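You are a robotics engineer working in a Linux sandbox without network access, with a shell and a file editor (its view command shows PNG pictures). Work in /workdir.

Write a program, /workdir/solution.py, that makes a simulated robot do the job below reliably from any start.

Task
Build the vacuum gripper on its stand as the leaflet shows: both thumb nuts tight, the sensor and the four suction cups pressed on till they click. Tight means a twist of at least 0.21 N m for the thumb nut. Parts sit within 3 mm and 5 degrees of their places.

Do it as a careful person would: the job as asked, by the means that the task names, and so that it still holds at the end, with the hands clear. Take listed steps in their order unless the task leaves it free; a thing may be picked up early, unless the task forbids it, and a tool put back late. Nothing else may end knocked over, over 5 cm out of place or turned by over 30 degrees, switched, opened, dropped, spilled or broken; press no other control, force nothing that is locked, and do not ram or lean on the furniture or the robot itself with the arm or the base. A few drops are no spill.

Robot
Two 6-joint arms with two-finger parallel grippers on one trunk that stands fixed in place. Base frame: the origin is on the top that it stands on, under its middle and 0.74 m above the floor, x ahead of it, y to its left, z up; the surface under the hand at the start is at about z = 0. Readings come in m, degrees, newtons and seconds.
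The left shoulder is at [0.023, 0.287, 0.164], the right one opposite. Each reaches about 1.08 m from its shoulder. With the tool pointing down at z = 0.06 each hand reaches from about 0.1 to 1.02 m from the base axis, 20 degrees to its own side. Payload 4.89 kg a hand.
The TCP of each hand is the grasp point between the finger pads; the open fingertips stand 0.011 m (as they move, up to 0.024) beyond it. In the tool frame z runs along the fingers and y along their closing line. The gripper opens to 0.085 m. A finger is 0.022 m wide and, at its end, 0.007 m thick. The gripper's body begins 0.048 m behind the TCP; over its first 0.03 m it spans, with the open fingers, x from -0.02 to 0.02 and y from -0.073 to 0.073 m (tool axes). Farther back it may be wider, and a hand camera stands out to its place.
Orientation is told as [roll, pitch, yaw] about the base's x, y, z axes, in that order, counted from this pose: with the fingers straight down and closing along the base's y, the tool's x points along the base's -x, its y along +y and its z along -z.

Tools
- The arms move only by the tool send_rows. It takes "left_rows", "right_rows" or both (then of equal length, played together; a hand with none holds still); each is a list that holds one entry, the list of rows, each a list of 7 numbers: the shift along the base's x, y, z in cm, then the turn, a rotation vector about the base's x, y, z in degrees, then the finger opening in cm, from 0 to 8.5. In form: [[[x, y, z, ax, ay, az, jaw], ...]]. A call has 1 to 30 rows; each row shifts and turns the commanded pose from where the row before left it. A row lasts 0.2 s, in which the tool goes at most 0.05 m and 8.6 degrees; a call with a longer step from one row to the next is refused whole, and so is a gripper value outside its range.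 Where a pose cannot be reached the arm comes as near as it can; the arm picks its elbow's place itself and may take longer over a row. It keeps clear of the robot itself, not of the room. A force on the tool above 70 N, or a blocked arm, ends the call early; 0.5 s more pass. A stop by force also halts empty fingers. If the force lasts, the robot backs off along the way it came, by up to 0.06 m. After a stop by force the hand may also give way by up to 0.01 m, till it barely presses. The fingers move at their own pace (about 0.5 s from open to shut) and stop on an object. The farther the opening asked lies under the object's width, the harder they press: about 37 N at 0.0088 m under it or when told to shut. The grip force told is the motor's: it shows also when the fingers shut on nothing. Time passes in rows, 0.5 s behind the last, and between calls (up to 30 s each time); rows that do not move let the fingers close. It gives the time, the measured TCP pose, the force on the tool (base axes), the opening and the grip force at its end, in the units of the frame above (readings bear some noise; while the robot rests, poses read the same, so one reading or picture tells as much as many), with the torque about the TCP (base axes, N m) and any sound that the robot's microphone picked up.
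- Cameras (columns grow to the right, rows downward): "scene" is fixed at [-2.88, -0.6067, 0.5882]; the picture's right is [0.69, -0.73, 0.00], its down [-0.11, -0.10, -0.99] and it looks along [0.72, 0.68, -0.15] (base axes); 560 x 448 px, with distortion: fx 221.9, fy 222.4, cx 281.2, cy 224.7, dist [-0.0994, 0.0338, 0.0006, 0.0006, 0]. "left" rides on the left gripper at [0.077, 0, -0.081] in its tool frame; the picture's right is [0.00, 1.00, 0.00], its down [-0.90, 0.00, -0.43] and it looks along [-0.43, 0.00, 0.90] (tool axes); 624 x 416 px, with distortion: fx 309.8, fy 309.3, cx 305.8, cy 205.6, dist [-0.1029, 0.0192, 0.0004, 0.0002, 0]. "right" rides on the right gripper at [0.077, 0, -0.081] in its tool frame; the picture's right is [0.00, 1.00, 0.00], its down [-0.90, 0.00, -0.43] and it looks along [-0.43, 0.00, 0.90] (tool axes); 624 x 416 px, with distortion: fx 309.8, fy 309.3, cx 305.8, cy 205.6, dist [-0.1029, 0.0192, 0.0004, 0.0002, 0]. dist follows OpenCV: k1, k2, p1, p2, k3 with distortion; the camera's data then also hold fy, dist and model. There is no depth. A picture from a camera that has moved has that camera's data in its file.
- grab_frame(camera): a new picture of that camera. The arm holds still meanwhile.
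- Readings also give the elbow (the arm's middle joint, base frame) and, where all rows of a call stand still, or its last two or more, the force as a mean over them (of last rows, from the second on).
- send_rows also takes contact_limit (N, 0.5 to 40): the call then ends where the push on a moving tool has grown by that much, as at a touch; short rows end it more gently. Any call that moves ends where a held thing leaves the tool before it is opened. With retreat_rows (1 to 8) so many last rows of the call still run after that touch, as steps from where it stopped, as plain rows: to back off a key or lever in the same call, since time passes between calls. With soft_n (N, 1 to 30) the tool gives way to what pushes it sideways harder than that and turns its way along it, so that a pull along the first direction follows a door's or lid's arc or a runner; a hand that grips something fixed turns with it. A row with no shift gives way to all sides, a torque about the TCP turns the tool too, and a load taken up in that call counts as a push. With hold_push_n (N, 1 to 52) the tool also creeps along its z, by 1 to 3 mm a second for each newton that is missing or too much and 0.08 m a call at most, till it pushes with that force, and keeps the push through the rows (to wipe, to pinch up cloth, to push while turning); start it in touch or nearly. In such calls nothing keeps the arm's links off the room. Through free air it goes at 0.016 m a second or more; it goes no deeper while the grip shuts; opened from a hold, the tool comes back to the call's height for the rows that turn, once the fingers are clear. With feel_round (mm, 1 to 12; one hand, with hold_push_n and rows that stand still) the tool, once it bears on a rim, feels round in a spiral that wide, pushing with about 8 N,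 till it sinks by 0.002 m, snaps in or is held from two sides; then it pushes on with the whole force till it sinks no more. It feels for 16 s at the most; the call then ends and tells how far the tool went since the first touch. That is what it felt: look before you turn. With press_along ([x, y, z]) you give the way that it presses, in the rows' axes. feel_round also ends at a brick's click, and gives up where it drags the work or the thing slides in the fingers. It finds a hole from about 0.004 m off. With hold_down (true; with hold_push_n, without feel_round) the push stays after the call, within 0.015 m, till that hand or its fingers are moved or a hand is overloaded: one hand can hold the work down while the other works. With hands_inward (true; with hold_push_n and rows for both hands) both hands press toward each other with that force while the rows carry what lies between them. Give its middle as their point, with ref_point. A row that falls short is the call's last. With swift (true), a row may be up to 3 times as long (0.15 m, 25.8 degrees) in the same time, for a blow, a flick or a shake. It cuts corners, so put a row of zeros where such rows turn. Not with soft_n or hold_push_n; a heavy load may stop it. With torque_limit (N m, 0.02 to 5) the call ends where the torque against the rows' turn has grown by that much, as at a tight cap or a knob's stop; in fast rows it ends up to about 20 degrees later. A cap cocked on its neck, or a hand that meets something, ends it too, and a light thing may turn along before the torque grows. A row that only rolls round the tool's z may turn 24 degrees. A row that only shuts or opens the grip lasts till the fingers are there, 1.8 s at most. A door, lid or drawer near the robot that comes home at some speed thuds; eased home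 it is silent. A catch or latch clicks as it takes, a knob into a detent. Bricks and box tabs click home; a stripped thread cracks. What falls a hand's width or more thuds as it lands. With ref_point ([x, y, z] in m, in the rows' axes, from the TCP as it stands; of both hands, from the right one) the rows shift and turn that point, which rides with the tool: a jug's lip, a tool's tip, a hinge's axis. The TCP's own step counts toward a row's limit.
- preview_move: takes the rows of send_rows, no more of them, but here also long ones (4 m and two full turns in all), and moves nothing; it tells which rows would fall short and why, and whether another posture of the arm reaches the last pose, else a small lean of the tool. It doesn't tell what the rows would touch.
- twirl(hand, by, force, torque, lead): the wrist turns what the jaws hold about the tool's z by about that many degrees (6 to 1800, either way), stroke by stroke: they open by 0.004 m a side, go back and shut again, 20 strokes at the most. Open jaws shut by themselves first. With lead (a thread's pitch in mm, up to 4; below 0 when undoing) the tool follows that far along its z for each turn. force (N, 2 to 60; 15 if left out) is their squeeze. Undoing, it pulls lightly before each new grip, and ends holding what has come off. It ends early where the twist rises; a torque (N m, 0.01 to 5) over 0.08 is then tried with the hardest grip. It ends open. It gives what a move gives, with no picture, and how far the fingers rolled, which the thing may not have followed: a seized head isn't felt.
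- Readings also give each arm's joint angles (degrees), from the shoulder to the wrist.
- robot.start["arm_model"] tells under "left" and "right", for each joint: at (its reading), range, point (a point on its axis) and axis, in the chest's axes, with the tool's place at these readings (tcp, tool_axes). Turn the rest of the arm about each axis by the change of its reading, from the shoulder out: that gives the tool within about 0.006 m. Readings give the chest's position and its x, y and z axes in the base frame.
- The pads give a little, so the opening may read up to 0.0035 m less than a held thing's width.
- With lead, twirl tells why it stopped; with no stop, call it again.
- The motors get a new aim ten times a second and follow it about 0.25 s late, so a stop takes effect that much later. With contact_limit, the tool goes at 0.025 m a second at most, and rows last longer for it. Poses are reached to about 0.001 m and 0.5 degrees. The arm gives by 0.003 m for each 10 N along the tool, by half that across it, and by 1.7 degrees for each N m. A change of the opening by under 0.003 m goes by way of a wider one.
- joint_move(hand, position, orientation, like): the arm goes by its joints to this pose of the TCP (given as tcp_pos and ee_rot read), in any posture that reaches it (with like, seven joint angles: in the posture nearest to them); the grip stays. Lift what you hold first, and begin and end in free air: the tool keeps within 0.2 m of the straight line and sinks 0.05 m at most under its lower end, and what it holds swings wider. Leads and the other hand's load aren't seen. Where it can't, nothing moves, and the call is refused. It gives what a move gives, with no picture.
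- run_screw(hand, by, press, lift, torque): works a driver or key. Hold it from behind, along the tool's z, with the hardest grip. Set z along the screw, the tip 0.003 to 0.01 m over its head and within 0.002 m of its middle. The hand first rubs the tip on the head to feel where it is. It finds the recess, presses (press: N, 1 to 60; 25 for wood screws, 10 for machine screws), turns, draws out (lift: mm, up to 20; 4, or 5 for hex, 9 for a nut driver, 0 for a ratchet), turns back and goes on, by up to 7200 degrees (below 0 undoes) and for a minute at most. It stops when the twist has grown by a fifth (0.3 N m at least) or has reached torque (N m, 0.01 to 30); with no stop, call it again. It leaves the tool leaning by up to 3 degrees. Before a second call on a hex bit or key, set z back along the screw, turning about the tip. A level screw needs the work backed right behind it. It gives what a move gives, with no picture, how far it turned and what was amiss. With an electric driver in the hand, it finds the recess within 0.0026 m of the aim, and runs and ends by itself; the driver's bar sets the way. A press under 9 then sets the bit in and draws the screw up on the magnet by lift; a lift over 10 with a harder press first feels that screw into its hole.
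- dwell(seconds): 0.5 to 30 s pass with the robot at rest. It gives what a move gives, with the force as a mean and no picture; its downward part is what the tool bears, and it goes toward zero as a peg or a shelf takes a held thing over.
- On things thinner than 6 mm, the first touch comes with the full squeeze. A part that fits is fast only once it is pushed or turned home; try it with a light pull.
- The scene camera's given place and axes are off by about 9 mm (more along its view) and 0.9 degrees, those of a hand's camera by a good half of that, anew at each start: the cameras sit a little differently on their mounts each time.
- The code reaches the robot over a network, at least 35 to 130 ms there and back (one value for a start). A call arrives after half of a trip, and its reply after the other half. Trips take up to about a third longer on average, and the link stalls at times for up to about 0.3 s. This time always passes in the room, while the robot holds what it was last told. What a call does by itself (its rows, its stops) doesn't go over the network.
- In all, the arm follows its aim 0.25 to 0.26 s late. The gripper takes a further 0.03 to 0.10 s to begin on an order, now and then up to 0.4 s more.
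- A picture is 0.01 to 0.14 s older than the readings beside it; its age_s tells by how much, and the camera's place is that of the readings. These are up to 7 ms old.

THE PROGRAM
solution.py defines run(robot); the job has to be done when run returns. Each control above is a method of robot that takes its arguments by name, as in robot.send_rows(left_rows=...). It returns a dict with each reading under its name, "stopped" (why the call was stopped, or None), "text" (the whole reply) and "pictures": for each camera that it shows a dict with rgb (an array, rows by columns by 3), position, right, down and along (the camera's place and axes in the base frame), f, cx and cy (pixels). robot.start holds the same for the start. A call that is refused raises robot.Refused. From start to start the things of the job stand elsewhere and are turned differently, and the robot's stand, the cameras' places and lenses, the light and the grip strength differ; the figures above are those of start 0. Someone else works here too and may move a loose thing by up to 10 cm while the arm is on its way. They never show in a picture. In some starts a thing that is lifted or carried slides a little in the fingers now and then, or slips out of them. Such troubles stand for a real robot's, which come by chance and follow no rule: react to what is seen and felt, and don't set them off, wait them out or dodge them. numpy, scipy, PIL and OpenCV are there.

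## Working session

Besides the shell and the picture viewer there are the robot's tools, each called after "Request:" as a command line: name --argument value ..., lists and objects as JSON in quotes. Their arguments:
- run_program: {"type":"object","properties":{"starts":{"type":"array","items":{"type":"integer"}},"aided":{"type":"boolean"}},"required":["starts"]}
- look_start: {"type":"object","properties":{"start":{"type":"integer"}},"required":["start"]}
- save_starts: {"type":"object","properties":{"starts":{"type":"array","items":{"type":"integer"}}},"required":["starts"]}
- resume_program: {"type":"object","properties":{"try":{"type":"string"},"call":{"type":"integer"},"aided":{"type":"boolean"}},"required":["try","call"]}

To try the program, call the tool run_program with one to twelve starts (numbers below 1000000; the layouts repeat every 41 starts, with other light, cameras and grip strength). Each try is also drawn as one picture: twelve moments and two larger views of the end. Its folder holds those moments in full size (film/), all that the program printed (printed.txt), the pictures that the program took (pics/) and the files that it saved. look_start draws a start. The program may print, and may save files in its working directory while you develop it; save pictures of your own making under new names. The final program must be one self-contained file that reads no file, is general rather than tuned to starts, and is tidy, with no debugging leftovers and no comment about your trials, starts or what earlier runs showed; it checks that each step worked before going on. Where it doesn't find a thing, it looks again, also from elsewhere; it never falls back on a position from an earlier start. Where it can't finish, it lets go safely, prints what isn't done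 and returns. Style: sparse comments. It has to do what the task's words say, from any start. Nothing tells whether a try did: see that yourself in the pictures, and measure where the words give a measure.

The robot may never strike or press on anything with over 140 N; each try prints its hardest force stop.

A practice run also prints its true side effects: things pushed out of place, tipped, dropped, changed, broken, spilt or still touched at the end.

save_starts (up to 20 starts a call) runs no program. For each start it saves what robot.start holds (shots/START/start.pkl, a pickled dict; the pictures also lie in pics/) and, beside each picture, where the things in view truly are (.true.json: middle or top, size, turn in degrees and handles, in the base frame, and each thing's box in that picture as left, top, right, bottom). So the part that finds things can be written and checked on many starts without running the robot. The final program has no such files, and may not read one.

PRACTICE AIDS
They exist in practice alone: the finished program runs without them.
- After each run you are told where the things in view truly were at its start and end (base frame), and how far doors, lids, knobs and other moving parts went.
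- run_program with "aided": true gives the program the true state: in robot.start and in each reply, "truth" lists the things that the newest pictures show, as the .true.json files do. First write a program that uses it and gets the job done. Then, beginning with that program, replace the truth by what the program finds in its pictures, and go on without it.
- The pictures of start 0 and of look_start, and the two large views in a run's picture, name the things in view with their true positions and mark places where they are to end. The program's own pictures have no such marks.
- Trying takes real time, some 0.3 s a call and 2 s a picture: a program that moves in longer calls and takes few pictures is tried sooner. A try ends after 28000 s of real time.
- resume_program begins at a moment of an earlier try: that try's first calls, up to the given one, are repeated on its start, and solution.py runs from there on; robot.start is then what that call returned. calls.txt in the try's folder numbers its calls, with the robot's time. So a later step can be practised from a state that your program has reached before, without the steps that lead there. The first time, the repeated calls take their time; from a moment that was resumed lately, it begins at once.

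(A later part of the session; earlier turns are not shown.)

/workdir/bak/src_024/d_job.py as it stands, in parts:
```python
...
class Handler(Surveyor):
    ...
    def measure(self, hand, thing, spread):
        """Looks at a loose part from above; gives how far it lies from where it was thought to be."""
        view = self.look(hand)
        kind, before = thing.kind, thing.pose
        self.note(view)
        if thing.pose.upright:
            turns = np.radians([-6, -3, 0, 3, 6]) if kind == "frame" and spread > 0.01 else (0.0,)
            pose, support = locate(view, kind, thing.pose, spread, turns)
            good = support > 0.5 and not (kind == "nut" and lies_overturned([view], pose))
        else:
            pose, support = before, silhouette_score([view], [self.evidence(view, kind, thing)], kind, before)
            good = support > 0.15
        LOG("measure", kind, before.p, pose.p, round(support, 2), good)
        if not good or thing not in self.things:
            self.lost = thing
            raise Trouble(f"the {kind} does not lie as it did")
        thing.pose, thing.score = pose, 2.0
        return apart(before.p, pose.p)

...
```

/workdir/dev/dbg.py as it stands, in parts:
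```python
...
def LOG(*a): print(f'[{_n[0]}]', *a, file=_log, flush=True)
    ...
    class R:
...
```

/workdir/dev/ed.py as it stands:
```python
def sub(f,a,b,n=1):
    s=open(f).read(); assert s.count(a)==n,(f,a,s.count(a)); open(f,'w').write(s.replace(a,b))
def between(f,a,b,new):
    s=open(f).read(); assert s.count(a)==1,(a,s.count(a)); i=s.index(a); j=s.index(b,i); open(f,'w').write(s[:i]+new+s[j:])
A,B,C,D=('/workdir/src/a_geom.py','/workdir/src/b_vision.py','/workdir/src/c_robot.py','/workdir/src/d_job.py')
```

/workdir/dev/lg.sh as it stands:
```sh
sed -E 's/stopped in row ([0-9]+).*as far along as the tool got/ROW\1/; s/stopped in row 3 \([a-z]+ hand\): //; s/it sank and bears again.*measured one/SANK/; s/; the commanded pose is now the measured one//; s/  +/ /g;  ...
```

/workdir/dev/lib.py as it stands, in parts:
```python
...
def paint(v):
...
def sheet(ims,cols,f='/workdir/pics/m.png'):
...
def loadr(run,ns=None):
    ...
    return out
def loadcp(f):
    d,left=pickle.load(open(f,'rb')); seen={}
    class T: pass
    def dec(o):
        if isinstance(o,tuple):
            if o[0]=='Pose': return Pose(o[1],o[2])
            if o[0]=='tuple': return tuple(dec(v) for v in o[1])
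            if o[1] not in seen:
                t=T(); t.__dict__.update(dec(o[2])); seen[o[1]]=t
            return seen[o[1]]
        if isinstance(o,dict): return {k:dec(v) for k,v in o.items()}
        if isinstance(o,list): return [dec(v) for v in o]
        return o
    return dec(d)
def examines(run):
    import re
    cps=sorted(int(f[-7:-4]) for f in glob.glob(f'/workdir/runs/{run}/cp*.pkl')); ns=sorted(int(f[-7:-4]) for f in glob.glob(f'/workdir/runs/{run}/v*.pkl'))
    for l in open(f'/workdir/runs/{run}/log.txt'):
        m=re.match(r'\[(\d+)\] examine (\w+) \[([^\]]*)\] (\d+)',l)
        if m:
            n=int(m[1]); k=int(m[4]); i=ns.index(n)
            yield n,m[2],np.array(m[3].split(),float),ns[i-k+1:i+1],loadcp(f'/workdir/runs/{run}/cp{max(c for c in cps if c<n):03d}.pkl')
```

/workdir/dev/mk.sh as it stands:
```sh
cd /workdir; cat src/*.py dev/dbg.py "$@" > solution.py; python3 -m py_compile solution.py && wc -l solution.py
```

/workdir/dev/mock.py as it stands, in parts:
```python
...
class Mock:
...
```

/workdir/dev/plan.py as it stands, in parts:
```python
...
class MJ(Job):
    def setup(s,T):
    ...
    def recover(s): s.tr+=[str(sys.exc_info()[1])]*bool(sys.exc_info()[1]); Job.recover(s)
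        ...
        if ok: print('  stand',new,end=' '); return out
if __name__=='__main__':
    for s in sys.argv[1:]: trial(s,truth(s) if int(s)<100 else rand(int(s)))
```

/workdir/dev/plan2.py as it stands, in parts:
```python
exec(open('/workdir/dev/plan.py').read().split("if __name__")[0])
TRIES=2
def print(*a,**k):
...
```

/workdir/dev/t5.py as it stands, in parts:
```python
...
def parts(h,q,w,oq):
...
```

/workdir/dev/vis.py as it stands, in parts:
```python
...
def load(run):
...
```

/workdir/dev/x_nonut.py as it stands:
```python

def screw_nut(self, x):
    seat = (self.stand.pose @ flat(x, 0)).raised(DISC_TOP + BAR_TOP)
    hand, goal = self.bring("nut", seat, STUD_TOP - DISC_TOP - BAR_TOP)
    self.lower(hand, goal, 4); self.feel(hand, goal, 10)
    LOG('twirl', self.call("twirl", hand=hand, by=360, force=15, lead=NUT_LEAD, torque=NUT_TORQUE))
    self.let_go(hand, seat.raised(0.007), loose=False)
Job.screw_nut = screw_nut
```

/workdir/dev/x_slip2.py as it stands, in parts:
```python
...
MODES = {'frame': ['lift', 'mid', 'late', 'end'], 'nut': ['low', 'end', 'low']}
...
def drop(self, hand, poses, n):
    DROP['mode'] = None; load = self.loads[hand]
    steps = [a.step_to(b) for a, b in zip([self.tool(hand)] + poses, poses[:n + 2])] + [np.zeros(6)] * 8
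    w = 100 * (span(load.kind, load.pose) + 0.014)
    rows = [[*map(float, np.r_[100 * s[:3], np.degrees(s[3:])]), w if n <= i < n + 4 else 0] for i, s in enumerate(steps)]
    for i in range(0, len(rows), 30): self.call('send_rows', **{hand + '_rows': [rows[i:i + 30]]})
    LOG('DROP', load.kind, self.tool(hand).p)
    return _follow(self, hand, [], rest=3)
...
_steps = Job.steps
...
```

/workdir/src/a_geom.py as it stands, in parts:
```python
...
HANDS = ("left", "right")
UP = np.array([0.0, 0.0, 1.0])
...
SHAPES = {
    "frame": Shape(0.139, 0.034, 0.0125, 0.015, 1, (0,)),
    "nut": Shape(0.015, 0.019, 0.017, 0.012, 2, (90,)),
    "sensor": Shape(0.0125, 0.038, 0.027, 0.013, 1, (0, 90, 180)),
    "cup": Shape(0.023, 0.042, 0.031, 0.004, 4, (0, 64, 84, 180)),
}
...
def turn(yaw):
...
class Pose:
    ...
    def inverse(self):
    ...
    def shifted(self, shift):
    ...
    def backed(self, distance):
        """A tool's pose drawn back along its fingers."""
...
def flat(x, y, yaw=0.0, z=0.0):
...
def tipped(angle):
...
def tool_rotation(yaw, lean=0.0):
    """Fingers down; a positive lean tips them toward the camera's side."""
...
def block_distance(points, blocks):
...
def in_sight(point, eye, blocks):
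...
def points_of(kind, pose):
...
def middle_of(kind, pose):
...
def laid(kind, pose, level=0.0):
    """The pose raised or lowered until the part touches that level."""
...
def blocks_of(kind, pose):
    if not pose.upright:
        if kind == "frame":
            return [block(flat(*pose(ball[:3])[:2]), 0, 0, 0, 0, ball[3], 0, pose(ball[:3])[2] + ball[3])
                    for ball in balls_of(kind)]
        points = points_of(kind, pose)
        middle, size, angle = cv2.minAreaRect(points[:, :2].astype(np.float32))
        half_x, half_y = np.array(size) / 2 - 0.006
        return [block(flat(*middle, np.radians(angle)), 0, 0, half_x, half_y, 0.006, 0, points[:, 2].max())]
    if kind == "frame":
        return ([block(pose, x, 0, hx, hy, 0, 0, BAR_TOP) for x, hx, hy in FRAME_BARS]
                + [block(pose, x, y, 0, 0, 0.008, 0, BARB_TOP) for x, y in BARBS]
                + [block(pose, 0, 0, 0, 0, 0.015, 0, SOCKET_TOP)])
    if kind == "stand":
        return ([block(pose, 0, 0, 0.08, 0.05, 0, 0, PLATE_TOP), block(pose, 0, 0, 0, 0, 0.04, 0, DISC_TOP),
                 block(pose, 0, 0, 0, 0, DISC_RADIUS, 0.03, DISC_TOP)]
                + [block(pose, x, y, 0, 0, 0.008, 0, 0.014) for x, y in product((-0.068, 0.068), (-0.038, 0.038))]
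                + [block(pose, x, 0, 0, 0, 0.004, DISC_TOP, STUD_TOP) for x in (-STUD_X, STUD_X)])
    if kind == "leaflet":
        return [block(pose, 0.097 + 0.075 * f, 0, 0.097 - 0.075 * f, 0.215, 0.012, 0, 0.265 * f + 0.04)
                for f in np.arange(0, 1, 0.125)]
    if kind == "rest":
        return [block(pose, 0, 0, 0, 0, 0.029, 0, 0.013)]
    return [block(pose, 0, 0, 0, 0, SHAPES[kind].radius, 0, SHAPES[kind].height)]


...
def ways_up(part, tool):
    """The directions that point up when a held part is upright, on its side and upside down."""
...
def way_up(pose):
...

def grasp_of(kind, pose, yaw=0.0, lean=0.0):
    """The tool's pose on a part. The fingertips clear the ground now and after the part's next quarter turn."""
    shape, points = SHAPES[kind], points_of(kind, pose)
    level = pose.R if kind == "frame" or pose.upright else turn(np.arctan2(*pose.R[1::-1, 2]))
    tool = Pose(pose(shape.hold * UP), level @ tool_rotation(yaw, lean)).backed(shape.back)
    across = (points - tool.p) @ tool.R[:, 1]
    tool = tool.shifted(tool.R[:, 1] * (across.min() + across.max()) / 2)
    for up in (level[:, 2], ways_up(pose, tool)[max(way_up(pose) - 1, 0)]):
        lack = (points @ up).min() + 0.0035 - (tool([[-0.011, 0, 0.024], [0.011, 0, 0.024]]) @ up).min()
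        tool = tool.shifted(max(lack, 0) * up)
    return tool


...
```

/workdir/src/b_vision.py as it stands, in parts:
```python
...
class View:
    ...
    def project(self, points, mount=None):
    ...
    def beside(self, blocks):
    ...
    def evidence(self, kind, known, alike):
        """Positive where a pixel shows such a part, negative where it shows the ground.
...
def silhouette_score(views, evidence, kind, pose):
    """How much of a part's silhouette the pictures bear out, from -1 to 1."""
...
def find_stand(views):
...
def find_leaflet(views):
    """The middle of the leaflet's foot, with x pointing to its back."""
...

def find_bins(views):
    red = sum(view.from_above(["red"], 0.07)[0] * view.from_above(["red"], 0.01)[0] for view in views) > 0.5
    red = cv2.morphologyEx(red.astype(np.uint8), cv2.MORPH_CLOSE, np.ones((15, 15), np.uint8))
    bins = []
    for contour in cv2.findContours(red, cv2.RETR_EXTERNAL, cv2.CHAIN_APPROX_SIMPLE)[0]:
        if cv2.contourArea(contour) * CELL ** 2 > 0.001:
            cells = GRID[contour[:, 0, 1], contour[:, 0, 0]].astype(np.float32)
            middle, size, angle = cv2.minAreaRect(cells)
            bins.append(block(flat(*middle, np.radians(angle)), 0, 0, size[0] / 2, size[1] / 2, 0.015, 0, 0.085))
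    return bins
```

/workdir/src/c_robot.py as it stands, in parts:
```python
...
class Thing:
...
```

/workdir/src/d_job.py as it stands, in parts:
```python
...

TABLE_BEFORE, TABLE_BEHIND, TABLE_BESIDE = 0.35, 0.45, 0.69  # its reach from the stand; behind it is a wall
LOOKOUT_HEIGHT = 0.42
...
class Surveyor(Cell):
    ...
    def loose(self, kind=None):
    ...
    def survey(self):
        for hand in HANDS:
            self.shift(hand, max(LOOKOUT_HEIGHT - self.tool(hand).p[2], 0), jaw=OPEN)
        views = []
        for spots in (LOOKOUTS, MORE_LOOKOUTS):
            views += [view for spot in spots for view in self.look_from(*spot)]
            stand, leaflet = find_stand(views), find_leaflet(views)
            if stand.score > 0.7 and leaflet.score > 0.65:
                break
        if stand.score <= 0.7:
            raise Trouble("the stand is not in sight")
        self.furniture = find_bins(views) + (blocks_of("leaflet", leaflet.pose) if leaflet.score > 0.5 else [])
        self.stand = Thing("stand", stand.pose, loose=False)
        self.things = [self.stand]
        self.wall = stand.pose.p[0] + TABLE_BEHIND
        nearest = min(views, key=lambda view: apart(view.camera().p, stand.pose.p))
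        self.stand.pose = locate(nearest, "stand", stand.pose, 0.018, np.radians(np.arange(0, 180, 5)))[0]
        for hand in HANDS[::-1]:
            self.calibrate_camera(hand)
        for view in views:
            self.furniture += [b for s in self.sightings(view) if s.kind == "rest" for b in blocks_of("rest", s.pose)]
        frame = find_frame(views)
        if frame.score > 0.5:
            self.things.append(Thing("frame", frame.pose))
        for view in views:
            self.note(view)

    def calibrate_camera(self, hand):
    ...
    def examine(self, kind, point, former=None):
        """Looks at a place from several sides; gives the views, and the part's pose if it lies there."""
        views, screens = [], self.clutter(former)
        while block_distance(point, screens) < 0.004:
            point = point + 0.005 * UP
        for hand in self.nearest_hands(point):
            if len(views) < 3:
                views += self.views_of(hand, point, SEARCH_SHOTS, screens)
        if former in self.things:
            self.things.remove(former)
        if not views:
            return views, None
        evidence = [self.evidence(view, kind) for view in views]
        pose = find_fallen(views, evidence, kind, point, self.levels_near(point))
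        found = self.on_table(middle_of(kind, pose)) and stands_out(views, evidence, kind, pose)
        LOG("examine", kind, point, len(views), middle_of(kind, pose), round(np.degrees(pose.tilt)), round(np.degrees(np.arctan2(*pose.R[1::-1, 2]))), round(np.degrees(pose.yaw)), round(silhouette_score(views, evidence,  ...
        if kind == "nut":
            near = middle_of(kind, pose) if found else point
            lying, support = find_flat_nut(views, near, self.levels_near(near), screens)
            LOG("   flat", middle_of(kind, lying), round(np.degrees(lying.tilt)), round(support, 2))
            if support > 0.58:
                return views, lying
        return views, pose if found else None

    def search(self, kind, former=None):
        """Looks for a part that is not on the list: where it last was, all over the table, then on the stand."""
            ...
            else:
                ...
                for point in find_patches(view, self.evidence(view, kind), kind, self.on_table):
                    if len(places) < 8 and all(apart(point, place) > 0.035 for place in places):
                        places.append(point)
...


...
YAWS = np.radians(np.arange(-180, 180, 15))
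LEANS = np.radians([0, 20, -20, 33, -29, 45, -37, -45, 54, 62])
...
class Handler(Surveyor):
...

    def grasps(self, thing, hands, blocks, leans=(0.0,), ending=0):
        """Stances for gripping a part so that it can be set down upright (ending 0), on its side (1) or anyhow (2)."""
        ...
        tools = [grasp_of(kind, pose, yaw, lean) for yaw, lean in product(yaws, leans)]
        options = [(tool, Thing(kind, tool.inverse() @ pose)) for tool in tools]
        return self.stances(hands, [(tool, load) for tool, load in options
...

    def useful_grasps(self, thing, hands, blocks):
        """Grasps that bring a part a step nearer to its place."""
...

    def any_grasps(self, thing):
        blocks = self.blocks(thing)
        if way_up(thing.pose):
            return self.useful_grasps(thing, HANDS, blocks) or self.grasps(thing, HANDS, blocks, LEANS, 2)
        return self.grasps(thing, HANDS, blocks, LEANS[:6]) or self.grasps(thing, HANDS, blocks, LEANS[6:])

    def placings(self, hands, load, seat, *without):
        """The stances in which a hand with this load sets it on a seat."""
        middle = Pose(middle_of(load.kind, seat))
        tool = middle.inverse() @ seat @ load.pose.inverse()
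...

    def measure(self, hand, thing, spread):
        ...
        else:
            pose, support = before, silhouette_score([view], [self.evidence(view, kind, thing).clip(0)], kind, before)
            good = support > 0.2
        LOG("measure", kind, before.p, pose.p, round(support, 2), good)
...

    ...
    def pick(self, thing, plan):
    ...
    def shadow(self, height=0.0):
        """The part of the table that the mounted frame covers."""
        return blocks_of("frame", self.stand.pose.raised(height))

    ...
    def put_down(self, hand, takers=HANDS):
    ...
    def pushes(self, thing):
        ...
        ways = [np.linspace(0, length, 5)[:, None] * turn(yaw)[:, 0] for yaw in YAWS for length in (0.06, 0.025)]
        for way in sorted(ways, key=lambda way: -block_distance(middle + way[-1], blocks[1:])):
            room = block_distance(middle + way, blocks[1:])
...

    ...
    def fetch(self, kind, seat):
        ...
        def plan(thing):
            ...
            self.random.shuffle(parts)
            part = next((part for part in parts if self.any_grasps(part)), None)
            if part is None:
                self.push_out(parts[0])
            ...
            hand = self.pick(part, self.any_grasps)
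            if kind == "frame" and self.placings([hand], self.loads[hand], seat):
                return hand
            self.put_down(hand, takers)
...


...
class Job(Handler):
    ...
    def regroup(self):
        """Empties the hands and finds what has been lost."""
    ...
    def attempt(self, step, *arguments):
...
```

```bash
cd /workdir; for s in 9 10 12; do echo == $s; W=150 sh dev/lg.sh runs/031_start$s/log.txt | grep -v "  over\|grip \|picked\|! \|STEP" | cut -c1-150| head -60; done
```

```text
== 9
[71] DROP frame [0.3943 0.4126 0.1275]
[72] TROUBLE the frame slipped out of the fingers
[90] examine frame [0.3943 0.4126 0.017 ] 4 [0.3931 0.412 0.017 ] 0 0 -18 0.86 True
[90] truth [([0.393, 0.412, 0.017], 0, -18.0)]
[100] DROP frame [0.3561 0.239 0.1563]
[101] TROUBLE the frame slipped out of the fingers
[119] examine frame [0.3561 0.239 0.017 ] 4 [0.3815 0.2821 0.0394] 11 124 126 0.86 True
[119] truth [([0.381, 0.282, 0.04], 11, -54.0)]
[135] over [0.5 -0.7 -0.3 0.1 -0.1 -0. ] [-0.4, 0.1, -2.5] ROW30 ['']
[151] DROP nut [0.2896 0.1051 0.1234]
[152] TROUBLE the nut slipped out of the fingers
[158] truth []
[213] examine nut [0.3303 0.2358 0.018 ] 3 [0.3353 0.2001 0.0148] 90 134 134 -0.23 False
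[213] flat [0.3349 0.2301 0.0785] 0 0.3
[213] truth [([0.251, 0.136, 0.056], 180, -164.0)]
[225] examine nut [0.5884 0.8286 0.018 ] 4 [0.5571 0.8926 0.0148] 90 76 76 1.0 False
[225] flat [0.5276 0.8528 0.0095] 0 0.11
[225] truth []
[238] examine nut [0.202 0.1204 0.018 ] 4 [0.2453 0.1537 0.0148] 90 -3 -3 -0.22 False
[238] flat [0.2512 0.1361 0.0555] 180 0.86
[238] truth [([0.251, 0.136, 0.056], 180, -164.0)]
[240] measure nut [0.2512 0.1361 0.065 ] [0.2512 0.1361 0.065 ] 0.0 False
[240] TROUBLE the nut does not lie as it did
[258] examine nut [0.2512 0.1361 0.0555] 4 [0.2522 0.1151 0.0148] 90 -11 -11 -0.22 False
[258] flat [0.251 0.1362 0.0555] 180 0.86
[258] truth [([0.251, 0.136, 0.056], 180, -164.0)]
[275] put nut 90 61 [0.264 -0.054 0. ] -0.4 ROW23
[289] examine nut [0.264 -0.054 0.0148] 4 [0.2643 -0.052 0.0148] 90 134 134 0.68 True
[289] flat [0.261 -0.0531 0.0095] 180 0.41
[289] truth [([0.264, -0.054, 0.015], 90, 45.0)]
[303] DROP nut [0.294 0.1012 0.1812]
[304] TROUBLE the nut slipped out of the fingers
[310] truth []
[366] examine nut [0.3201 0.2357 0.018 ] 3 [0.3275 0.2077 0.0148] 90 7 7 -0.2 False
[366] flat [0.2595 0.2476 0.0715] 0 0.32
[366] truth [([0.295, 0.1, 0.079], 0, -109.0)]
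[376] examine nut [0.2321 0.0627 0.018 ] 3 [0.2654 0.0857 0.0148] 90 143 143 -0.19 False
[376] flat [0.2848 0.0998 0.0715] 180 0.32
[376] truth [([0.264, -0.054, 0.015], 90, 45.0), ([0.295, 0.1, 0.079], 0, -109.0)]
[384] examine nut [0.0222 0.3379 0.018 ] 2 [0.0382 0.3539 0.0148] 90 111 111 0.0 False
[384] flat [-0.0192 0.3556 0.0095] 180 0.01
[384] truth []
[398] examine nut [0.0295 0.6926 0.018 ] 4 [0.0389 0.7032 0.0148] 90 -89 -89 -0.6 False
[398] flat [0.0025 0.6656 0.0095] 0 0.0
[398] truth []
[411] examine nut [0.3927 0.137 0.018 ] 4 [0.3411 0.145 0.0608] 90 -24 -24 -0.2 False
[411] flat [0.3412 0.0941 0.0155] 180 0.23
[411] truth [([0.295, 0.1, 0.079], 0, -109.0)]
[420] examine nut [0.473 0.3103 0.018 ] 3 [0.489 0.3083 0.0148] 90 159 159 -0.6 False
[420] flat [0.5342 0.337 0.0095] 0 0.09
[420] truth []
[432] examine nut [0.2153 0.1119 0.018 ] 4 [0.253 0.1405 0.0148] 90 121 121 -0.22 False
[432] flat [0.2712 0.0728 0.0555] 0 0.25
[432] truth [([0.264, -0.054, 0.015], 90, 45.0), ([0.295, 0.1, 0.079], 0, -109.0)]
[444] examine nut [0.295 0.1505 0.081 ] 4 [0.349 0.1702 0.0208] 90 19 19 -0.15 False
[444] flat [0.295 0.1003 0.0785] 0 0.98
[444] truth [([0.295, 0.1, 0.079], 0, -109.0)]
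[453] over [0. 0. 7. 0. 0. 0.] [-0.5, -0.4, 0.2] ROW3 ['']
[454] over [-0.1 0. 6.9 0.2 -0.2 -0. ] [1.3, 0.0, 0.1] SANK ['']
[455] twirl None
== 10
[78] put sensor 0 0 [0.424 -0.246 0. ] -0.1 ROW23
[93] put cup 0 0 [0.424 -0.15 0. ] -0.0 ROW23
[104] DROP frame [0.2666 0.0939 0.1137]
[105] TROUBLE the frame slipped out of the fingers
[123] examine frame [0.2666 0.0939 0.017 ] 4 [0.2674 0.0919 0.017 ] 0 0 -144 0.84 True
[123] truth [([0.268, 0.092, 0.017], 0, -144.0)]
[133] DROP frame [0.3124 -0.1179 0.175 ]
[134] TROUBLE the frame slipped out of the fingers
[152] examine frame [0.3124 -0.1179 0.017 ] 4 [0.3228 -0.0764 0.0593] 21 59 60 0.85 True
[152] truth [([0.323, -0.076, 0.059], 21, -120.0)]
[162] DROP frame [0.2983 -0.2266 0.1661]
[163] TROUBLE the frame slipped out of the fingers
[181] examine frame [0.2983 -0.2266 0.052 ] 4 [0.338 -0.2172 0.063 ] 0 0 69 0.84 True
[181] truth [([0.338, -0.217, 0.063], 0, -111.0)]
[192] DROP frame [0.2939 -0.2003 0.1619]
[193] TROUBLE the frame slipped out of the fingers
[211] examine frame [0.2939 -0.2003 0.052 ] 4 [0.295 -0.1998 0.063 ] 0 0 90 0.85 True
[211] truth [([0.295, -0.199, 0.063], 0, -90.0)]
[229] over [-0.2 0.2 0.2 0.2 0.1 -0.2] [0.1, 0.2, -4.3] ROW30 ['']
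[246] DROP nut [0.3026 -0.2495 0.1249]
[247] TROUBLE the nut slipped out of the fingers
[253] truth []
[270] examine nut [0.3152 -0.4603 0.023 ] 4 [0.3135 -0.4729 0.0148] 90 176 176 -0.14 False
[270] flat [0.3158 -0.4585 0.0095] 180 0.24
[270] truth [([0.31, -0.474, 0.01], 0, 125.0)]
[279] examine nut [0.4639 -0.169 0.018 ] 3 [0.4719 -0.1647 0.0148] 90 135 135 0.08 False
[279] flat [0.4619 -0.169 0.0095] 0 0.29
[279] truth [([0.502, -0.36, 0.015], 90, 134.0)]
[292] examine nut [-0.0462 -0.6365 0.018 ] 4 [-0.1169 -0.6775 0.0148] 90 -16 -16 0.69 False
[292] flat [-0.0878 -0.6907 0.0095] 0 0.1
[292] truth []
[304] examine nut [-0.042 -0.6793 0.018 ] 4 [-0.111 -0.644 0.0148] 90 -47 -47 0.7 False
[304] flat [-0.08 -0.731 0.0095] 180 0.13
[304] truth []
[319] examine nut [0.4952 -0.3548 0.018 ] 4 [0.5046 -0.3555 0.0148] 90 -85 -85 -0.04 False
[319] flat [0.4933 -0.3576 0.0095] 0 0.3
[319] truth [([0.502, -0.36, 0.015], 90, 134.0)]
[329] examine nut [0.0922 0.0177 0.018 ] 3 [0.0462 -0.0017 0.0148] 90 -16 -16 0.0 False
[329] flat [0.0899 0.0035 0.0095] 180 0.05
[329] truth []
[343] examine nut [0.0935 -0.8849 0.018 ] 4 [0.0262 -0.9339 0.0148] 90 -115 -115 0.89 False
[343] flat [0.1525 -0.9038 0.0095] 0 0.11
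[343] truth []
[400] examine nut [0.2948 -0.2001 0.081 ] 4 [0.2515 -0.1601 0.0208] 90 28 28 -0.22 False
[400] flat [0.3243 -0.1429 0.0555] 180 0.21
[400] truth []
[412] examine nut [0.2949 -0.2901 0.071 ] 4 [0.3416 -0.2281 0.0148] 90 -21 -21 -0.21 False
[412] flat [0.3233 -0.2782 0.0555] 0 0.27
[412] truth []
[424] examine nut [0.2948 -0.1101 0.071 ] 4 [0.2528 -0.1687 0.0208] 90 -152 -152 -0.21 False
[424] flat [0.2327 -0.0974 0.0095] 0 0.25
[424] truth []
[435] DROP nut [0.2956 -0.2499 0.1813]
[436] TROUBLE the nut slipped out of the fingers
[442] truth []
[454] examine nut [0.464 -0.1684 0.018 ] 3 [0.4726 -0.1661 0.0148] 90 126 126 0.09 False
[454] flat [0.4617 -0.1693 0.0095] 0 0.29
[454] truth [([0.295, -0.25, 0.079], 0, -112.0), ([0.502, -0.36, 0.015], 90, 134.0)]
[468] examine nut [0.4953 -0.3554 0.018 ] 4 [0.5043 -0.3554 0.0148] 90 -81 -81 -0.04 False
[468] flat [0.4951 -0.363 0.0095] 180 0.33
== 12
[76] put cup 0 0 [0.36 -0.342 0. ] 0.1 ROW23
[90] DROP frame [0.1223 0.2121 0.1124]
[91] TROUBLE the frame slipped out of the fingers
[110] examine frame [0.1223 0.2121 0.017 ] 4 [0.1227 0.2128 0.017 ] 0 0 -179 0.86 True
[110] truth [([0.123, 0.213, 0.017], 0, -179.0)]
[120] DROP frame [0.1724 0.0796 0.1805]
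[121] TROUBLE the frame slipped out of the fingers
[139] examine frame [0.1724 0.0796 0.017 ] 4 [0.1464 0.1202 0.017 ] 0 0 15 0.83 True
[139] truth [([0.147, 0.12, 0.017], 0, -165.0)]
[149] DROP frame [0.155 0.0617 0.1804]
[150] TROUBLE the frame slipped out of the fingers
[171] examine frame [0.155 0.0616 0.017 ] 4 [0.1803 0.1013 0.0507] 17 85 86 0.86 True
[171] truth [([0.18, 0.101, 0.051], 17, -94.0)]
[182] DROP frame [0.1453 -0.0346 0.1598]
[183] TROUBLE the frame slipped out of the fingers
[202] examine frame [0.1453 -0.0346 0.052 ] 4 [0.1446 -0.0303 0.0866] 0 4 90 0.86 True
[202] truth [([0.145, -0.03, 0.087], 0, -90.0)]
[218] over [0.2 -0.9 -0.3 -0. -0.2 0. ] [-0.2, 0.9, -3.9] ROW30 ['']
[228] TROUBLE the fingers did not close on the nut
[247] examine nut [0.1116 -0.2174 0.0095] 4 [0.1166 -0.2761 0.0148] 90 -148 -148 0.74 True
[247] flat [0.1146 -0.2768 0.0095] 0 0.89
[247] truth [([0.044, -0.187, 0.01], 0, -22.0), ([0.115, -0.277, 0.01], 0, -157.0)]
[260] DROP nut [0.1458 -0.0485 0.1244]
[261] TROUBLE the nut slipped out of the fingers
[267] truth []
[283] examine nut [0.2095 0.0168 0.018 ] 3 [0.1949 0.0208 0.0148] 90 27 27 -0.21 False
[283] flat [0.1557 -0.0367 0.0785] 0 0.35
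[283] truth [([0.145, -0.05, 0.079], 0, -32.0)]
[291] examine nut [0.0856 -0.1025 0.018 ] 2 [0.15 -0.0482 0.0838] 90 -146 -146 0.09 False
[291] flat [0.1456 -0.05 0.0785] 0 0.83
[291] truth [([0.145, -0.05, 0.079], 0, -32.0), ([0.115, -0.277, 0.01], 0, -157.0)]
[300] over [0. 0. 7. 0.1 0. -0.1] [0.1, 0.3, -0.6] ROW2 ['']
[301] over [0.4 0. 6.7 0.1 0.3 -0.1] [-0.2, 0.1, -0.2] SANK ['']
[302] twirl None
```

```bash
cd /workdir; cat > /tmp/v.py <<'EOF'
exec(open('/workdir/dev/lib.py').read())
for n,kind,pt,ns,cp in examines('031_start10'):
    if n==319:
        vs=loadr('031_start10',ns); ims=[];ims2=[]
        known=cp['furniture']+[b for t in cp['things'] for b in blocks_of(t.kind,t.pose)]
        for v in vs:
            c=v.project(np.array([0.502,-0.36,0.015])); M=np.array([[3,0,-3*(c[0]-50)],[0,3,-3*(c[1]-50)]])
            ims.append(cv2.warpAffine(v.rgb[...,::-1].astype(np.uint8),M,(300,300)))
            p=paint(v); p[(v.beside(known)==0)]//=2
            ims2.append(cv2.warpAffine(p,M,(300,300)))
        sheet(ims+ims2,4)
EOF
python3 /tmp/v.py
```

```text
(no output)
```

View /workdir/pics/m.png

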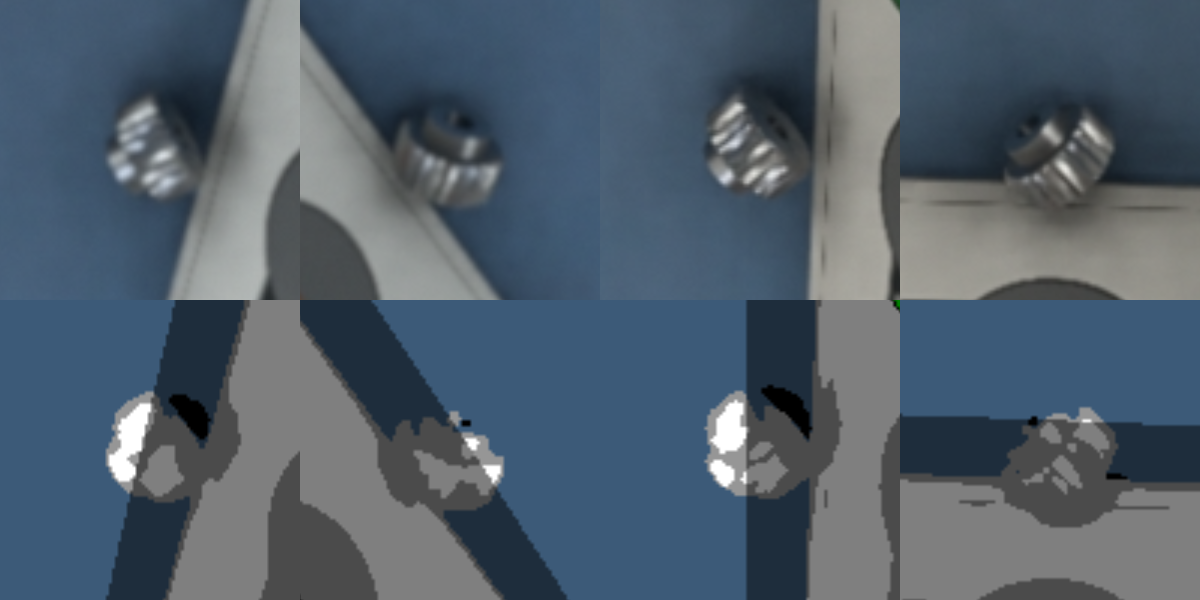

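```bash
cd /workdir; cat > /tmp/e.py <<'EOF'
exec(open('/workdir/dev/ed.py').read())
sub(A,'for f in np.arange(0, 1, 0.125)]','for f in np.arange(0.06, 1, 0.125)]')
sub(A,'def grasp_of(kind, pose, yaw=0.0, lean=0.0):','def grasp_of(kind, pose, yaw=0.0, lean=0.0, offset=0.0):')
sub(A,'''    tool = Pose(pose(shape.hold * UP), level @ tool_rotation(yaw, lean)).backed(shape.back)
''','''    place = pose(shape.hold * UP) + offset * level @ turn(yaw)[:, 0]
    tool = Pose(place, level @ tool_rotation(yaw, lean)).backed(shape.back)
''')
between(B,'def find_bins(views):','    red = sum(','''def find_furniture(views):
    """Blocks for the leaflet and the red bins."""
    leaflet = find_leaflet(views)
    blocks = blocks_of("leaflet", leaflet.pose) if leaflet.score > 0.5 else []
''')
sub(B,'    bins = []\n','')
sub(B,'bins.append(','blocks.append(')
sub(B,'return bins','return blocks')
sub(D,'''            stand, leaflet = find_stand(views), find_leaflet(views)
            if stand.score > 0.7 and leaflet.score > 0.65:''','''            stand = find_stand(views)
            if stand.score > 0.7 and find_leaflet(views).score > 0.65:''')
sub(D,'''        self.furniture = find_bins(views) + (blocks_of("leaflet", leaflet.pose) if leaflet.score > 0.5 else [])
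''','''        self.furniture = find_furniture(views)
''')
sub(D,'''            self.calibrate_camera(hand)
''','''            self.calibrate_camera(hand)
        self.furniture = find_furniture(views)
''')
sub(D,'= 0.35, 0.45, 0.69','= 0.33, 0.45, 0.67')
sub(D,'while block_distance(point, screens) < 0.004:','while not in_sight(point, point + 0.2 * UP, screens):')
sub(D,'len(places) < 8','len(places) < 12')
sub(D,'''silhouette_score([view], [self.evidence(view, kind, thing).clip(0)], kind, before)
            good = support > 0.2''','''silhouette_score([view], [self.evidence(view, kind, thing)], kind, before)
            good = support > -0.4''')
between(D,'    def grasps(self','        options = [(tool, Thing','''    def grasps(self, thing, hands, blocks, leans=(0.0,), ending=0, rough=False):
        """Stances for gripping a part so that it can be set down upright (ending 0), on its side (1) or anyhow (2).

        Rough grasps are off the part's middle and may be askew."""
        kind, pose = thing.kind, thing.pose
        yaws = YAWS[::12] if kind == "frame" else YAWS[::6] if way_up(pose) == 1 and not rough else YAWS
        offsets = SHAPES[kind].radius * np.array([-0.4, 0.4] if rough else [0])
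        tools = [grasp_of(kind, pose, *choice) for choice in product(yaws, leans, offsets)]
''')
between(D,'    def any_grasps(self','    def placings(','''    def any_grasps(self, thing):
        blocks = self.blocks(thing)
        if way_up(thing.pose):
            stances = self.useful_grasps(thing, HANDS, blocks) or self.grasps(thing, HANDS, blocks, LEANS, 2)
        else:
            stances = self.grasps(thing, HANDS, blocks, LEANS[:6]) or self.grasps(thing, HANDS, blocks, LEANS[6:])
        return stances or self.grasps(thing, HANDS, blocks, LEANS, 2, rough=True)

''')
sub(D,'''        for way in sorted(ways, key=lambda way: -block_distance(middle + way[-1], blocks[1:])):''',
'''        for way in sorted(ways, key=lambda way: self.random.normal(0, 0.01) - block_distance(middle + way[-1], blocks[1:])):''')
sub(D,'''            part = next((part for part in parts if self.any_grasps(part)), None)
''','''            neighbours = [t for t in self.loose() if t.kind != kind
                          and block_distance(points_of(t.kind, t.pose), blocks_of(kind, parts[0].pose)).min() < 0.04]
            part = next((part for part in parts + neighbours if self.any_grasps(part)), None)
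''')
sub(D,'''            if kind == "frame" and self.placings([hand], self.loads[hand], seat):
''','''            load = self.loads[hand]
            if load.kind == "frame" and abs(load.pose.inverse().p[0]) < 0.025 and self.placings([hand], load, seat):
''')
EOF
python3 /tmp/e.py; cat > dev/t17.py <<'EOF'
exec(open('/workdir/dev/plan.py').read().split("if __name__")[0])
src=open('/workdir/dev/lib.py').read(); exec(src[src.index('def loadcp'):src.index('def examines')])
def from_cp(f):
    d=loadcp(f); j=MJ(Mock()); j.setup([]); 
    for k in('things','furniture','stand','frame','wall'): setattr(j,k,d[k])
    return j,d
if __name__=='__main__':
    import glob
    fs=sorted(glob.glob('/workdir/runs/031_start11/cp*.pkl')); j,d=from_cp([f for f in fs if 'cp254' in f][0])
    fr=j.loose('frame')[0]; t0=time.time(); st=j.any_grasps(fr); print(len(st),time.time()-t0,[(s.hand,s.load.pose.inverse().p.round(3),180-round(np.degrees(s.pose.tilt))) for s in st[:4]])
    j.attempt(j.mount_frame); print('ok',j.picks,j.tr)
    j,d=from_cp([f for f in fs if 'cp254' in f][0]); fr=j.loose('frame')[0]; fr.pose=flat(0.383,0.115,np.radians(87),0.004)@tipped(0.03)
    [t for t in j.loose('cup') if t.pose.p[0]>0.4][0].pose=flat(0.42,0.073)
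    st=j.any_grasps(fr); print(len(st),[(s.hand,s.load.pose.inverse().p.round(3),180-round(np.degrees(s.pose.tilt))) for s in st[:4]])
    j.attempt(j.mount_frame); print('ok',j.picks,j.tr)
    fs=sorted(glob.glob('/workdir/runs/031_start10/cp*.pkl')); j,d=from_cp(fs[-1])
    j.furniture=j.furniture[:2]+blocks_of('leaflet',flat(0.613,-0.229,np.radians(2))@flat(-0.097,0))+j.furniture[10:]
    P=flat(0,0,np.radians(134+90))@tipped(np.pi/2); P=laid('nut',P.shifted(np.r_[0.502,-0.36,0]-middle_of('nut',P))); t=Thing('nut',P); j.things.append(t)
    t0=time.time(); st=j.any_grasps(t); print(len(st),time.time()-t0,[(s.hand,s.load.pose.inverse().p.round(3),180-round(np.degrees(s.pose.tilt))) for s in st[:4]])
EOF
python3 dev/t17.py
```

```text
21 0.48993659019470215 [('left', array([ 0.05, -0.  ,  0.03]), 18), ('left', array([ 0.056, -0.   ,  0.028]), 2), ('right', array([ 0.05, -0.  ,  0.03]), 18), ('left', array([ 0.05, -0.  ,  0.03]), 18)]
ok 2 []
17 [('left', array([0.056, 0.   , 0.027]), 2), ('left', array([0.05, 0.  , 0.03]), 18), ('left', array([0.061, 0.   , 0.03 ]), 22), ('left', array([0.061, 0.   , 0.03 ]), 22)]
ok 2 []
0 1.2849225997924805 []
```

```bash
cd /workdir; cat > /tmp/t.py <<'EOF'
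exec(open('/workdir/dev/t17.py').read().split("if __name__")[0])
fs=sorted(glob.glob('/workdir/runs/031_start10/cp*.pkl')); j,d=from_cp(fs[-1])
print(np.array(j.furniture)[:, :].round(3))
j.furniture=[b for b in j.furniture if b[4]<0.2]+blocks_of('leaflet',flat(0.613,-0.229,np.radians(2))@flat(-0.097,0))
for x in (0.502,0.505):
  for a in (0,20,45,70,90):
    P=flat(0,0,np.radians(a))@tipped(np.pi/2); P=laid('nut',P.shifted(np.r_[x,-0.36,0]-middle_of('nut',P))); t=Thing('nut',P); j.things.append(t)
    t0=time.time(); st=j.any_grasps(t); print(x,a,len(st),round(time.time()-t0,1),[(s.hand,s.load.pose.inverse().p.round(3),180-round(np.degrees(s.pose.tilt))) for s in st[:2]]); j.things.remove(t)
EOF
python3 /tmp/t.py
```

```text
Traceback (most recent call last):
  File "/tmp/t.py", line 1, in <module>
    exec(open('/workdir/dev/t17.py').read().split("if __name__")[0])
    ~~~~^^^^^^^^^^^^^^^^^^^^^^^^^^^^^^^^^^^^^^^^^^^^^^^^^^^^^^^^^^^^
  File "<string>", line 1
    exec(open('/workdir/dev/plan.py').read().split("
                                                   ^
SyntaxError: unterminated string literal (detected at line 1)
```

```bash
cd /workdir; sed -i '1s/.*/exec(open("\/workdir\/dev\/t17.py").read().rsplit("if __name__",1)[0])/' /tmp/t.py; python3 /tmp/t.py
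```

```text
[[ 0.63  -0.638  1.571  0.04   0.05   0.015  0.     0.085]
 [ 0.609 -0.226  0.     0.097  0.215  0.012  0.     0.04 ]
 [ 0.618 -0.226  0.     0.088  0.215  0.012  0.     0.073]
 [ 0.628 -0.226  0.     0.078  0.215  0.012  0.     0.106]
 [ 0.637 -0.226  0.     0.069  0.215  0.012  0.     0.139]
 [ 0.647 -0.226  0.     0.06   0.215  0.012  0.     0.173]
 [ 0.656 -0.226  0.     0.05   0.215  0.012  0.     0.206]
 [ 0.665 -0.226  0.     0.041  0.215  0.012  0.     0.239]
 [ 0.675 -0.226  0.     0.031  0.215  0.012  0.     0.272]
 [ 0.399 -0.462  0.     0.     0.     0.029  0.     0.013]]
0.502 0 0 1.6 []
0.502 20 0 1.5 []
0.502 45 4 1.2 [('right', array([-0.015,  0.005,  0.008]), 20), ('right', array([-0.015,  0.005,  0.008]), 20)]
0.502 70 7 1.2 [('right', array([-0.015,  0.008,  0.008]), 20), ('right', array([-0.015,  0.01 ,  0.008]), 29)]
0.502 90 9 1.4 [('right', array([-0.015,  0.01 ,  0.01 ]), 20), ('right', array([-0.015,  0.012,  0.01 ]), 29)]
0.505 0 0 1.3 []
0.505 20 0 1.3 []
0.505 45 0 1.7 []
0.505 70 0 1.7 []
0.505 90 9 1.8 [('right', array([-0.015,  0.01 ,  0.01 ]), 20), ('right', array([-0.015,  0.012,  0.01 ]), 29)]
```

```bash
cd /workdir; cat > /tmp/e.py <<'EOF'
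exec(open('/workdir/dev/ed.py').read())
sub(A,'''    """The tool's pose on a part. The fingertips clear the ground now and after the part's next quarter turn."""''',
'''    """The tool's pose on a part. The fingertips clear the ground; without an offset also after its next quarter turn."""''')
sub(A,'''    place = pose(shape.hold * UP) + offset * level @ turn(yaw)[:, 0]
    tool = Pose(place, level @ tool_rotation(yaw, lean)).backed(shape.back)
''','''    hold = min(shape.hold, shape.height / 2) if offset else shape.hold
    tool = Pose(pose(hold * UP) + offset * level @ turn(yaw)[:, 0], level @ tool_rotation(yaw, lean)).backed(shape.back)
''')
sub(A,'for up in (level[:, 2], ways_up(pose, tool)[max(way_up(pose) - 1, 0)]):','for up in [level[:, 2]] + ([] if offset else [ways_up(pose, tool)[max(way_up(pose) - 1, 0)]]):')
EOF
python3 /tmp/e.py; python3 /tmp/t.py | tail -10; (timeout 500 python3 dev/plan2.py 1000 1030 > /tmp/p1.txt 2>&1 &) ; timeout 500 python3 dev/plan2.py 1030 1060 > /tmp/p2.txt 2>&1; sleep 20; cat /tmp/p1.txt /tmp/p2.txt | grep -v " ok .*\[\]$"; cat /tmp/p1.txt /tmp/p2.txt | wc -l
```

```text
0.502 0 9 1.4 [('right', array([-0.015,  0.   , -0.001]), 20), ('right', array([-0.015,  0.   , -0.002]), 29)]
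0.502 20 11 1.2 [('right', array([-0.015,  0.003, -0.   ]), 20), ('right', array([-0.015,  0.004, -0.002]), 29)]
0.502 45 14 2.0 [('right', array([-0.015,  0.009,  0.004]), 20), ('right', array([-0.015,  0.01 ,  0.003]), 29)]
0.502 70 16 1.5 [('right', array([-0.015,  0.01 ,  0.008]), 20), ('right', array([-0.015,  0.009,  0.006]), 20)]
0.502 90 17 1.2 [('right', array([-0.015,  0.01 ,  0.01 ]), 20), ('right', array([-0.015,  0.012,  0.01 ]), 29)]
0.505 0 9 1.2 [('right', array([-0.015,  0.   , -0.001]), 20), ('right', array([-0.015,  0.   , -0.002]), 29)]
0.505 20 8 1.2 [('right', array([-0.015,  0.003, -0.   ]), 20), ('right', array([-0.015,  0.004, -0.002]), 29)]
0.505 45 8 1.4 [('right', array([-0.015,  0.009,  0.004]), 20), ('right', array([-0.015,  0.01 ,  0.003]), 29)]
0.505 70 8 1.2 [('right', array([-0.015,  0.01 ,  0.008]), 20), ('right', array([-0.015,  0.012,  0.007]), 29)]
0.505 90 9 1.2 [('right', array([-0.015,  0.01 ,  0.01 ]), 20), ('right', array([-0.015,  0.012,  0.01 ]), 29)]
1005 nut 0 rel [-1.  9.] gap 0.1 FAIL views 1 picks 0 cpu 19 ['push', 'the nut cannot be reached']
1022 nut 90 rel [ 6. -4.] gap 0.0 FAIL views 4 picks 1 cpu 17 ['push', 'the nut cannot be reached']
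1026 nut 0 rel [-6. -3.] gap 0.1 ok views 4 picks 2 cpu 18 ['push']
1033 cup 84 rel [-0. -9.] gap 0.0 FAIL views 0 picks 0 cpu 14 ['push', 'the cup cannot be reached']
1034 cup 0 rel [-3. 10.] gap 0.4 ok views 2 picks 2 cpu 24 ['push']
60
```

```bash
cd /workdir; cat > dev/x_mix.py <<'EOF'

_init = Job.__init__
CASE = ['']
ROUGH = []
def init(self, robot):
    _init(self, robot)
    x, y = np.round(robot.start['left_tcp_pos'][:2], 2)
    CASE[0] = {(0.51, 0.23): 'A', (0.54, 0.46): 'B'}.get((x, y), 'C')
    LOG('CASE', CASE[0])
    MODES.clear()
    if CASE[0] == 'A': MODES.update(frame=['lift', 'mid', 'late', 'late'], nut=['late', 'mid'])
    if CASE[0] == 'C': MODES.update(sensor=['mid', 'low', 'end'], cup=['late', 'low', 'end', 'mid'])
Job.__init__ = init
def rough_test(self):
    for kind in ('frame', 'nut', 'sensor', 'cup'):
        part = max(self.loose(kind), key=lambda t: t.pose.p[0] if t.pose.p[0] < 0.45 else 0)
        rough = lambda t: self.grasps(t, HANDS, self.blocks(t), LEANS[:3], 2, rough=True)
        self.put_down(self.pick(part, rough))
        if kind == 'frame': continue
        part = self.things[-1]
        hand = self.pick(part, lambda t: self.grasps(t, HANDS, self.blocks(t), np.radians([45])))
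        _r = globals()['rests']
        globals()['rests'] = lambda k, h: list(_r(k, h))[1:]
        try: self.put_down(hand, takers=())
        finally: globals()['rests'] = _r
        part = self.things[-1]
        skew = lambda t: [s for s in rough(t) if 0.6 < abs(s.load.pose.R[1, 2]) < 0.8]
        try: self.put_down(self.pick(part, skew))
        except Trouble as e:
            LOG('TROUBLE', e); self.recover(); self.regroup()
def steps(self):
    s = _steps(self)
    if CASE[0] == 'A': return s[:3]
    if CASE[0] == 'B': return s[:1] + [('rough', rough_test, self)] + s[1:3] + s[4:5]
    return s[:7]
Job.steps = steps
EOF
python3 - <<'EOF'
import pickle,numpy as np
for s in (9,11,14,16): print(s,np.round(pickle.load(open(f'/workdir/shots/{s}/start.pkl','rb'))['left_tcp_pos'][:2],4))
EOF
sh dev/mk.sh dev/x_slip2.py dev/x_nonut.py dev/x_mix.py
```

```text
9 [0.5364 0.4635]
11 [0.5096 0.2347]
14 [0.552  0.0999]
16 [ 0.4746 -0.01  ]
1882 solution.py
```

Request:
run_program --starts '[9,11,14,16]' --aided true

```text
start 9: the program ran to its end; ended at 705 s after 394 calls; force stops 0; side effects: none; picture: runs/032_start9/film.png
truly, at the start (base frame, m): gripper frame middle [0.394, 0.414, 0.017], turned -18.0 degrees; thumb nut middle [0.344, -0.261, 0.01], turned 173.0 degrees; thumb nut middle [0.209, -0.298, 0.01], turned -99.0 degrees; carton sensor middle [0.465, -0.047, 0.019], turned 163.0 degrees; suction cup middle [0.454, 0.203, 0.021], turned 155.0 degrees; suction cup middle [0.207, -0.16, 0.021], turned -121.0 degrees; suction cup middle [0.481, 0.1, 0.021], turned -138.0 degrees; suction cup middle [0.345, -0.018, 0.021], turned 116.0 degrees; sensor rest middle [0.4, -0.11, 0.007], turned -90.0 degrees; leaflet middle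 [0.656, 0.153, 0.133], turned -88.0 degrees
truly, at the end (base frame, m): gripper frame middle [0.422, 0.459, 0.017], turned 22.0 degrees; leaflet middle [0.656, 0.153, 0.133], turned -88.0 degrees
Trying again: no free spot for the nut.
Trying again: no free spot for the nut.
Trying again: no free spot for the nut.
Trying again: no free spot for the sensor.
Trying again: no free spot for the frame.
Trying again: no free spot for the frame.
Trying again: no free spot for the frame.
Trying again: no free spot for the frame.
Trying again: no free spot for the frame.
Stopped: no free spot for the frame. Not done: rough, the frame, thumb nut 1, the sensor.

start 11: the program ran to its end; ended at 377 s after 224 calls; force stops 0; side effects: none; picture: runs/032_start11/film.png
truly, at the start (base frame, m): gripper frame middle [0.369, 0.339, 0.017], turned -130.0 degrees; suction cup middle [0.42, 0.073, 0.021], turned 70.0 degrees; parts bin middle [0.675, -0.36, 0.038], turned -92.0 degrees; leaflet middle [0.639, 0.046, 0.133], turned -93.0 degrees; sensor rest middle [0.4, -0.16, 0.007], turned -90.0 degrees; parts bin middle [0.675, -0.5, 0.038], turned -87.0 degrees
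truly, at the end (base frame, m): gripper frame middle [0.294, 0.1, 0.063], turned 90.0 degrees; thumb nut middle [0.295, 0.05, 0.078], turned 165.0 degrees; thumb nut middle [0.294, -0.195, 0.01], turned -85.0 degrees; carton sensor middle [0.019, -0.126, 0.019], turned 83.0 degrees; suction cup middle [0.191, 0.128, 0.021], turned 31.0 degrees; suction cup middle [0.422, 0.072, 0.021], turned 69.0 degrees; suction cup middle [0.161, 0.049, 0.021], turned -169.0 degrees; leaflet middle [0.639, 0.046, 0.133], turned -93.0 degrees
Trying again: the nut slipped out of the fingers.
Trying again: the frame slipped out of the fingers.
Trying again: the frame slipped out of the fingers.
Trying again: the frame slipped out of the fingers.
The vacuum gripper is built.

start 14: the program ran to its end; ended at 431 s after 221 calls; force stops 0; side effects: none; picture: runs/032_start14/film.png
truly, at the start (base frame, m): gripper frame middle [0.36, 0.205, 0.017], turned -22.0 degrees; thumb nut middle [0.421, 0.006, 0.01], turned -23.0 degrees; carton sensor middle [0.333, -0.163, 0.019], turned -142.0 degrees; suction cup middle [0.312, -0.41, 0.021], turned 162.0 degrees; suction cup middle [0.459, -0.093, 0.021], turned 142.0 degrees; leaflet middle [0.642, 0.099, 0.133], turned -98.0 degrees; parts bin middle [0.675, -0.41, 0.038], turned -92.0 degrees; parts bin middle [0.675, -0.55, 0.038], turned -87.0 degrees; sensor rest middle [0.4, -0.21, 0.007], turned -90.0 degrees
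truly, at the end (base frame, m): gripper frame middle [0.295, 0.05, 0.063], turned -90.0 degrees; thumb nut middle [0.295, 0.0, 0.078], turned 42.0 degrees; thumb nut middle [0.295, 0.1, 0.078], turned -166.0 degrees; carton sensor middle [0.295, 0.05, 0.081], turned -97.0 degrees; suction cup middle [0.233, -0.317, 0.021], turned 142.0 degrees; suction cup middle [0.347, -0.055, 0.089], turned 127.0 degrees; suction cup middle [0.243, -0.055, 0.089], turned 65.0 degrees; sensor rest middle [0.4, -0.21, 0.007], turned -90.0 degrees; leaflet middle [0.642, 0.099, 0.133], turned -98.0 degrees
Trying again: the cup slipped out of the fingers.
The vacuum gripper is built.

start 16: the program ran to its end; ended at 1127 s after 610 calls; force stops 0; side effects: none; picture: runs/032_start16/film.png
truly, at the start (base frame, m): gripper frame middle [0.136, 0.174, 0.017], turned 2.0 degrees; thumb nut middle [0.429, -0.197, 0.01], turned -52.0 degrees; carton sensor middle [0.488, -0.286, 0.019], turned 126.0 degrees; suction cup middle [0.388, -0.468, 0.021], turned -180.0 degrees; leaflet middle [0.608, 0.006, 0.133], turned -100.0 degrees; sensor rest middle [0.4, -0.36, 0.007], turned -90.0 degrees; parts bin middle [0.675, -0.56, 0.038], turned -92.0 degrees; parts bin middle [0.675, -0.7, 0.038], turned -87.0 degrees
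truly, at the end (base frame, m): gripper frame middle [0.294, -0.1, 0.063], turned 90.0 degrees; thumb nut middle [0.295, -0.05, 0.078], turned 103.0 degrees; thumb nut middle [0.295, -0.15, 0.078], turned 11.0 degrees; carton sensor middle [0.294, -0.1, 0.081], turned -77.0 degrees; suction cup middle [0.382, -0.103, 0.022], turned -93.0 degrees; suction cup middle [0.242, 0.005, 0.089], turned 44.0 degrees; suction cup middle [0.346, 0.005, 0.089], turned 42.0 degrees; suction cup middle [0.371, -0.046, 0.021], turned 87.0 degrees; leaflet middle [0.608, 0.006, 0.133], turned -100.0 degrees
Trying again: the sensor slipped out of the fingers.
Trying again: the sensor slipped out of the fingers.
Trying again: the sensor slipped out of the fingers.
Trying again: the sensor slipped out of the fingers.
Trying again: the sensor slipped out of the fingers.
Trying again: the cup slipped out of the fingers.
Trying again: the cup slipped out of the fingers.
Trying again: the cup slipped out of the fingers.
Trying again: the cup slipped out of the fingers.
The vacuum gripper is built.
```

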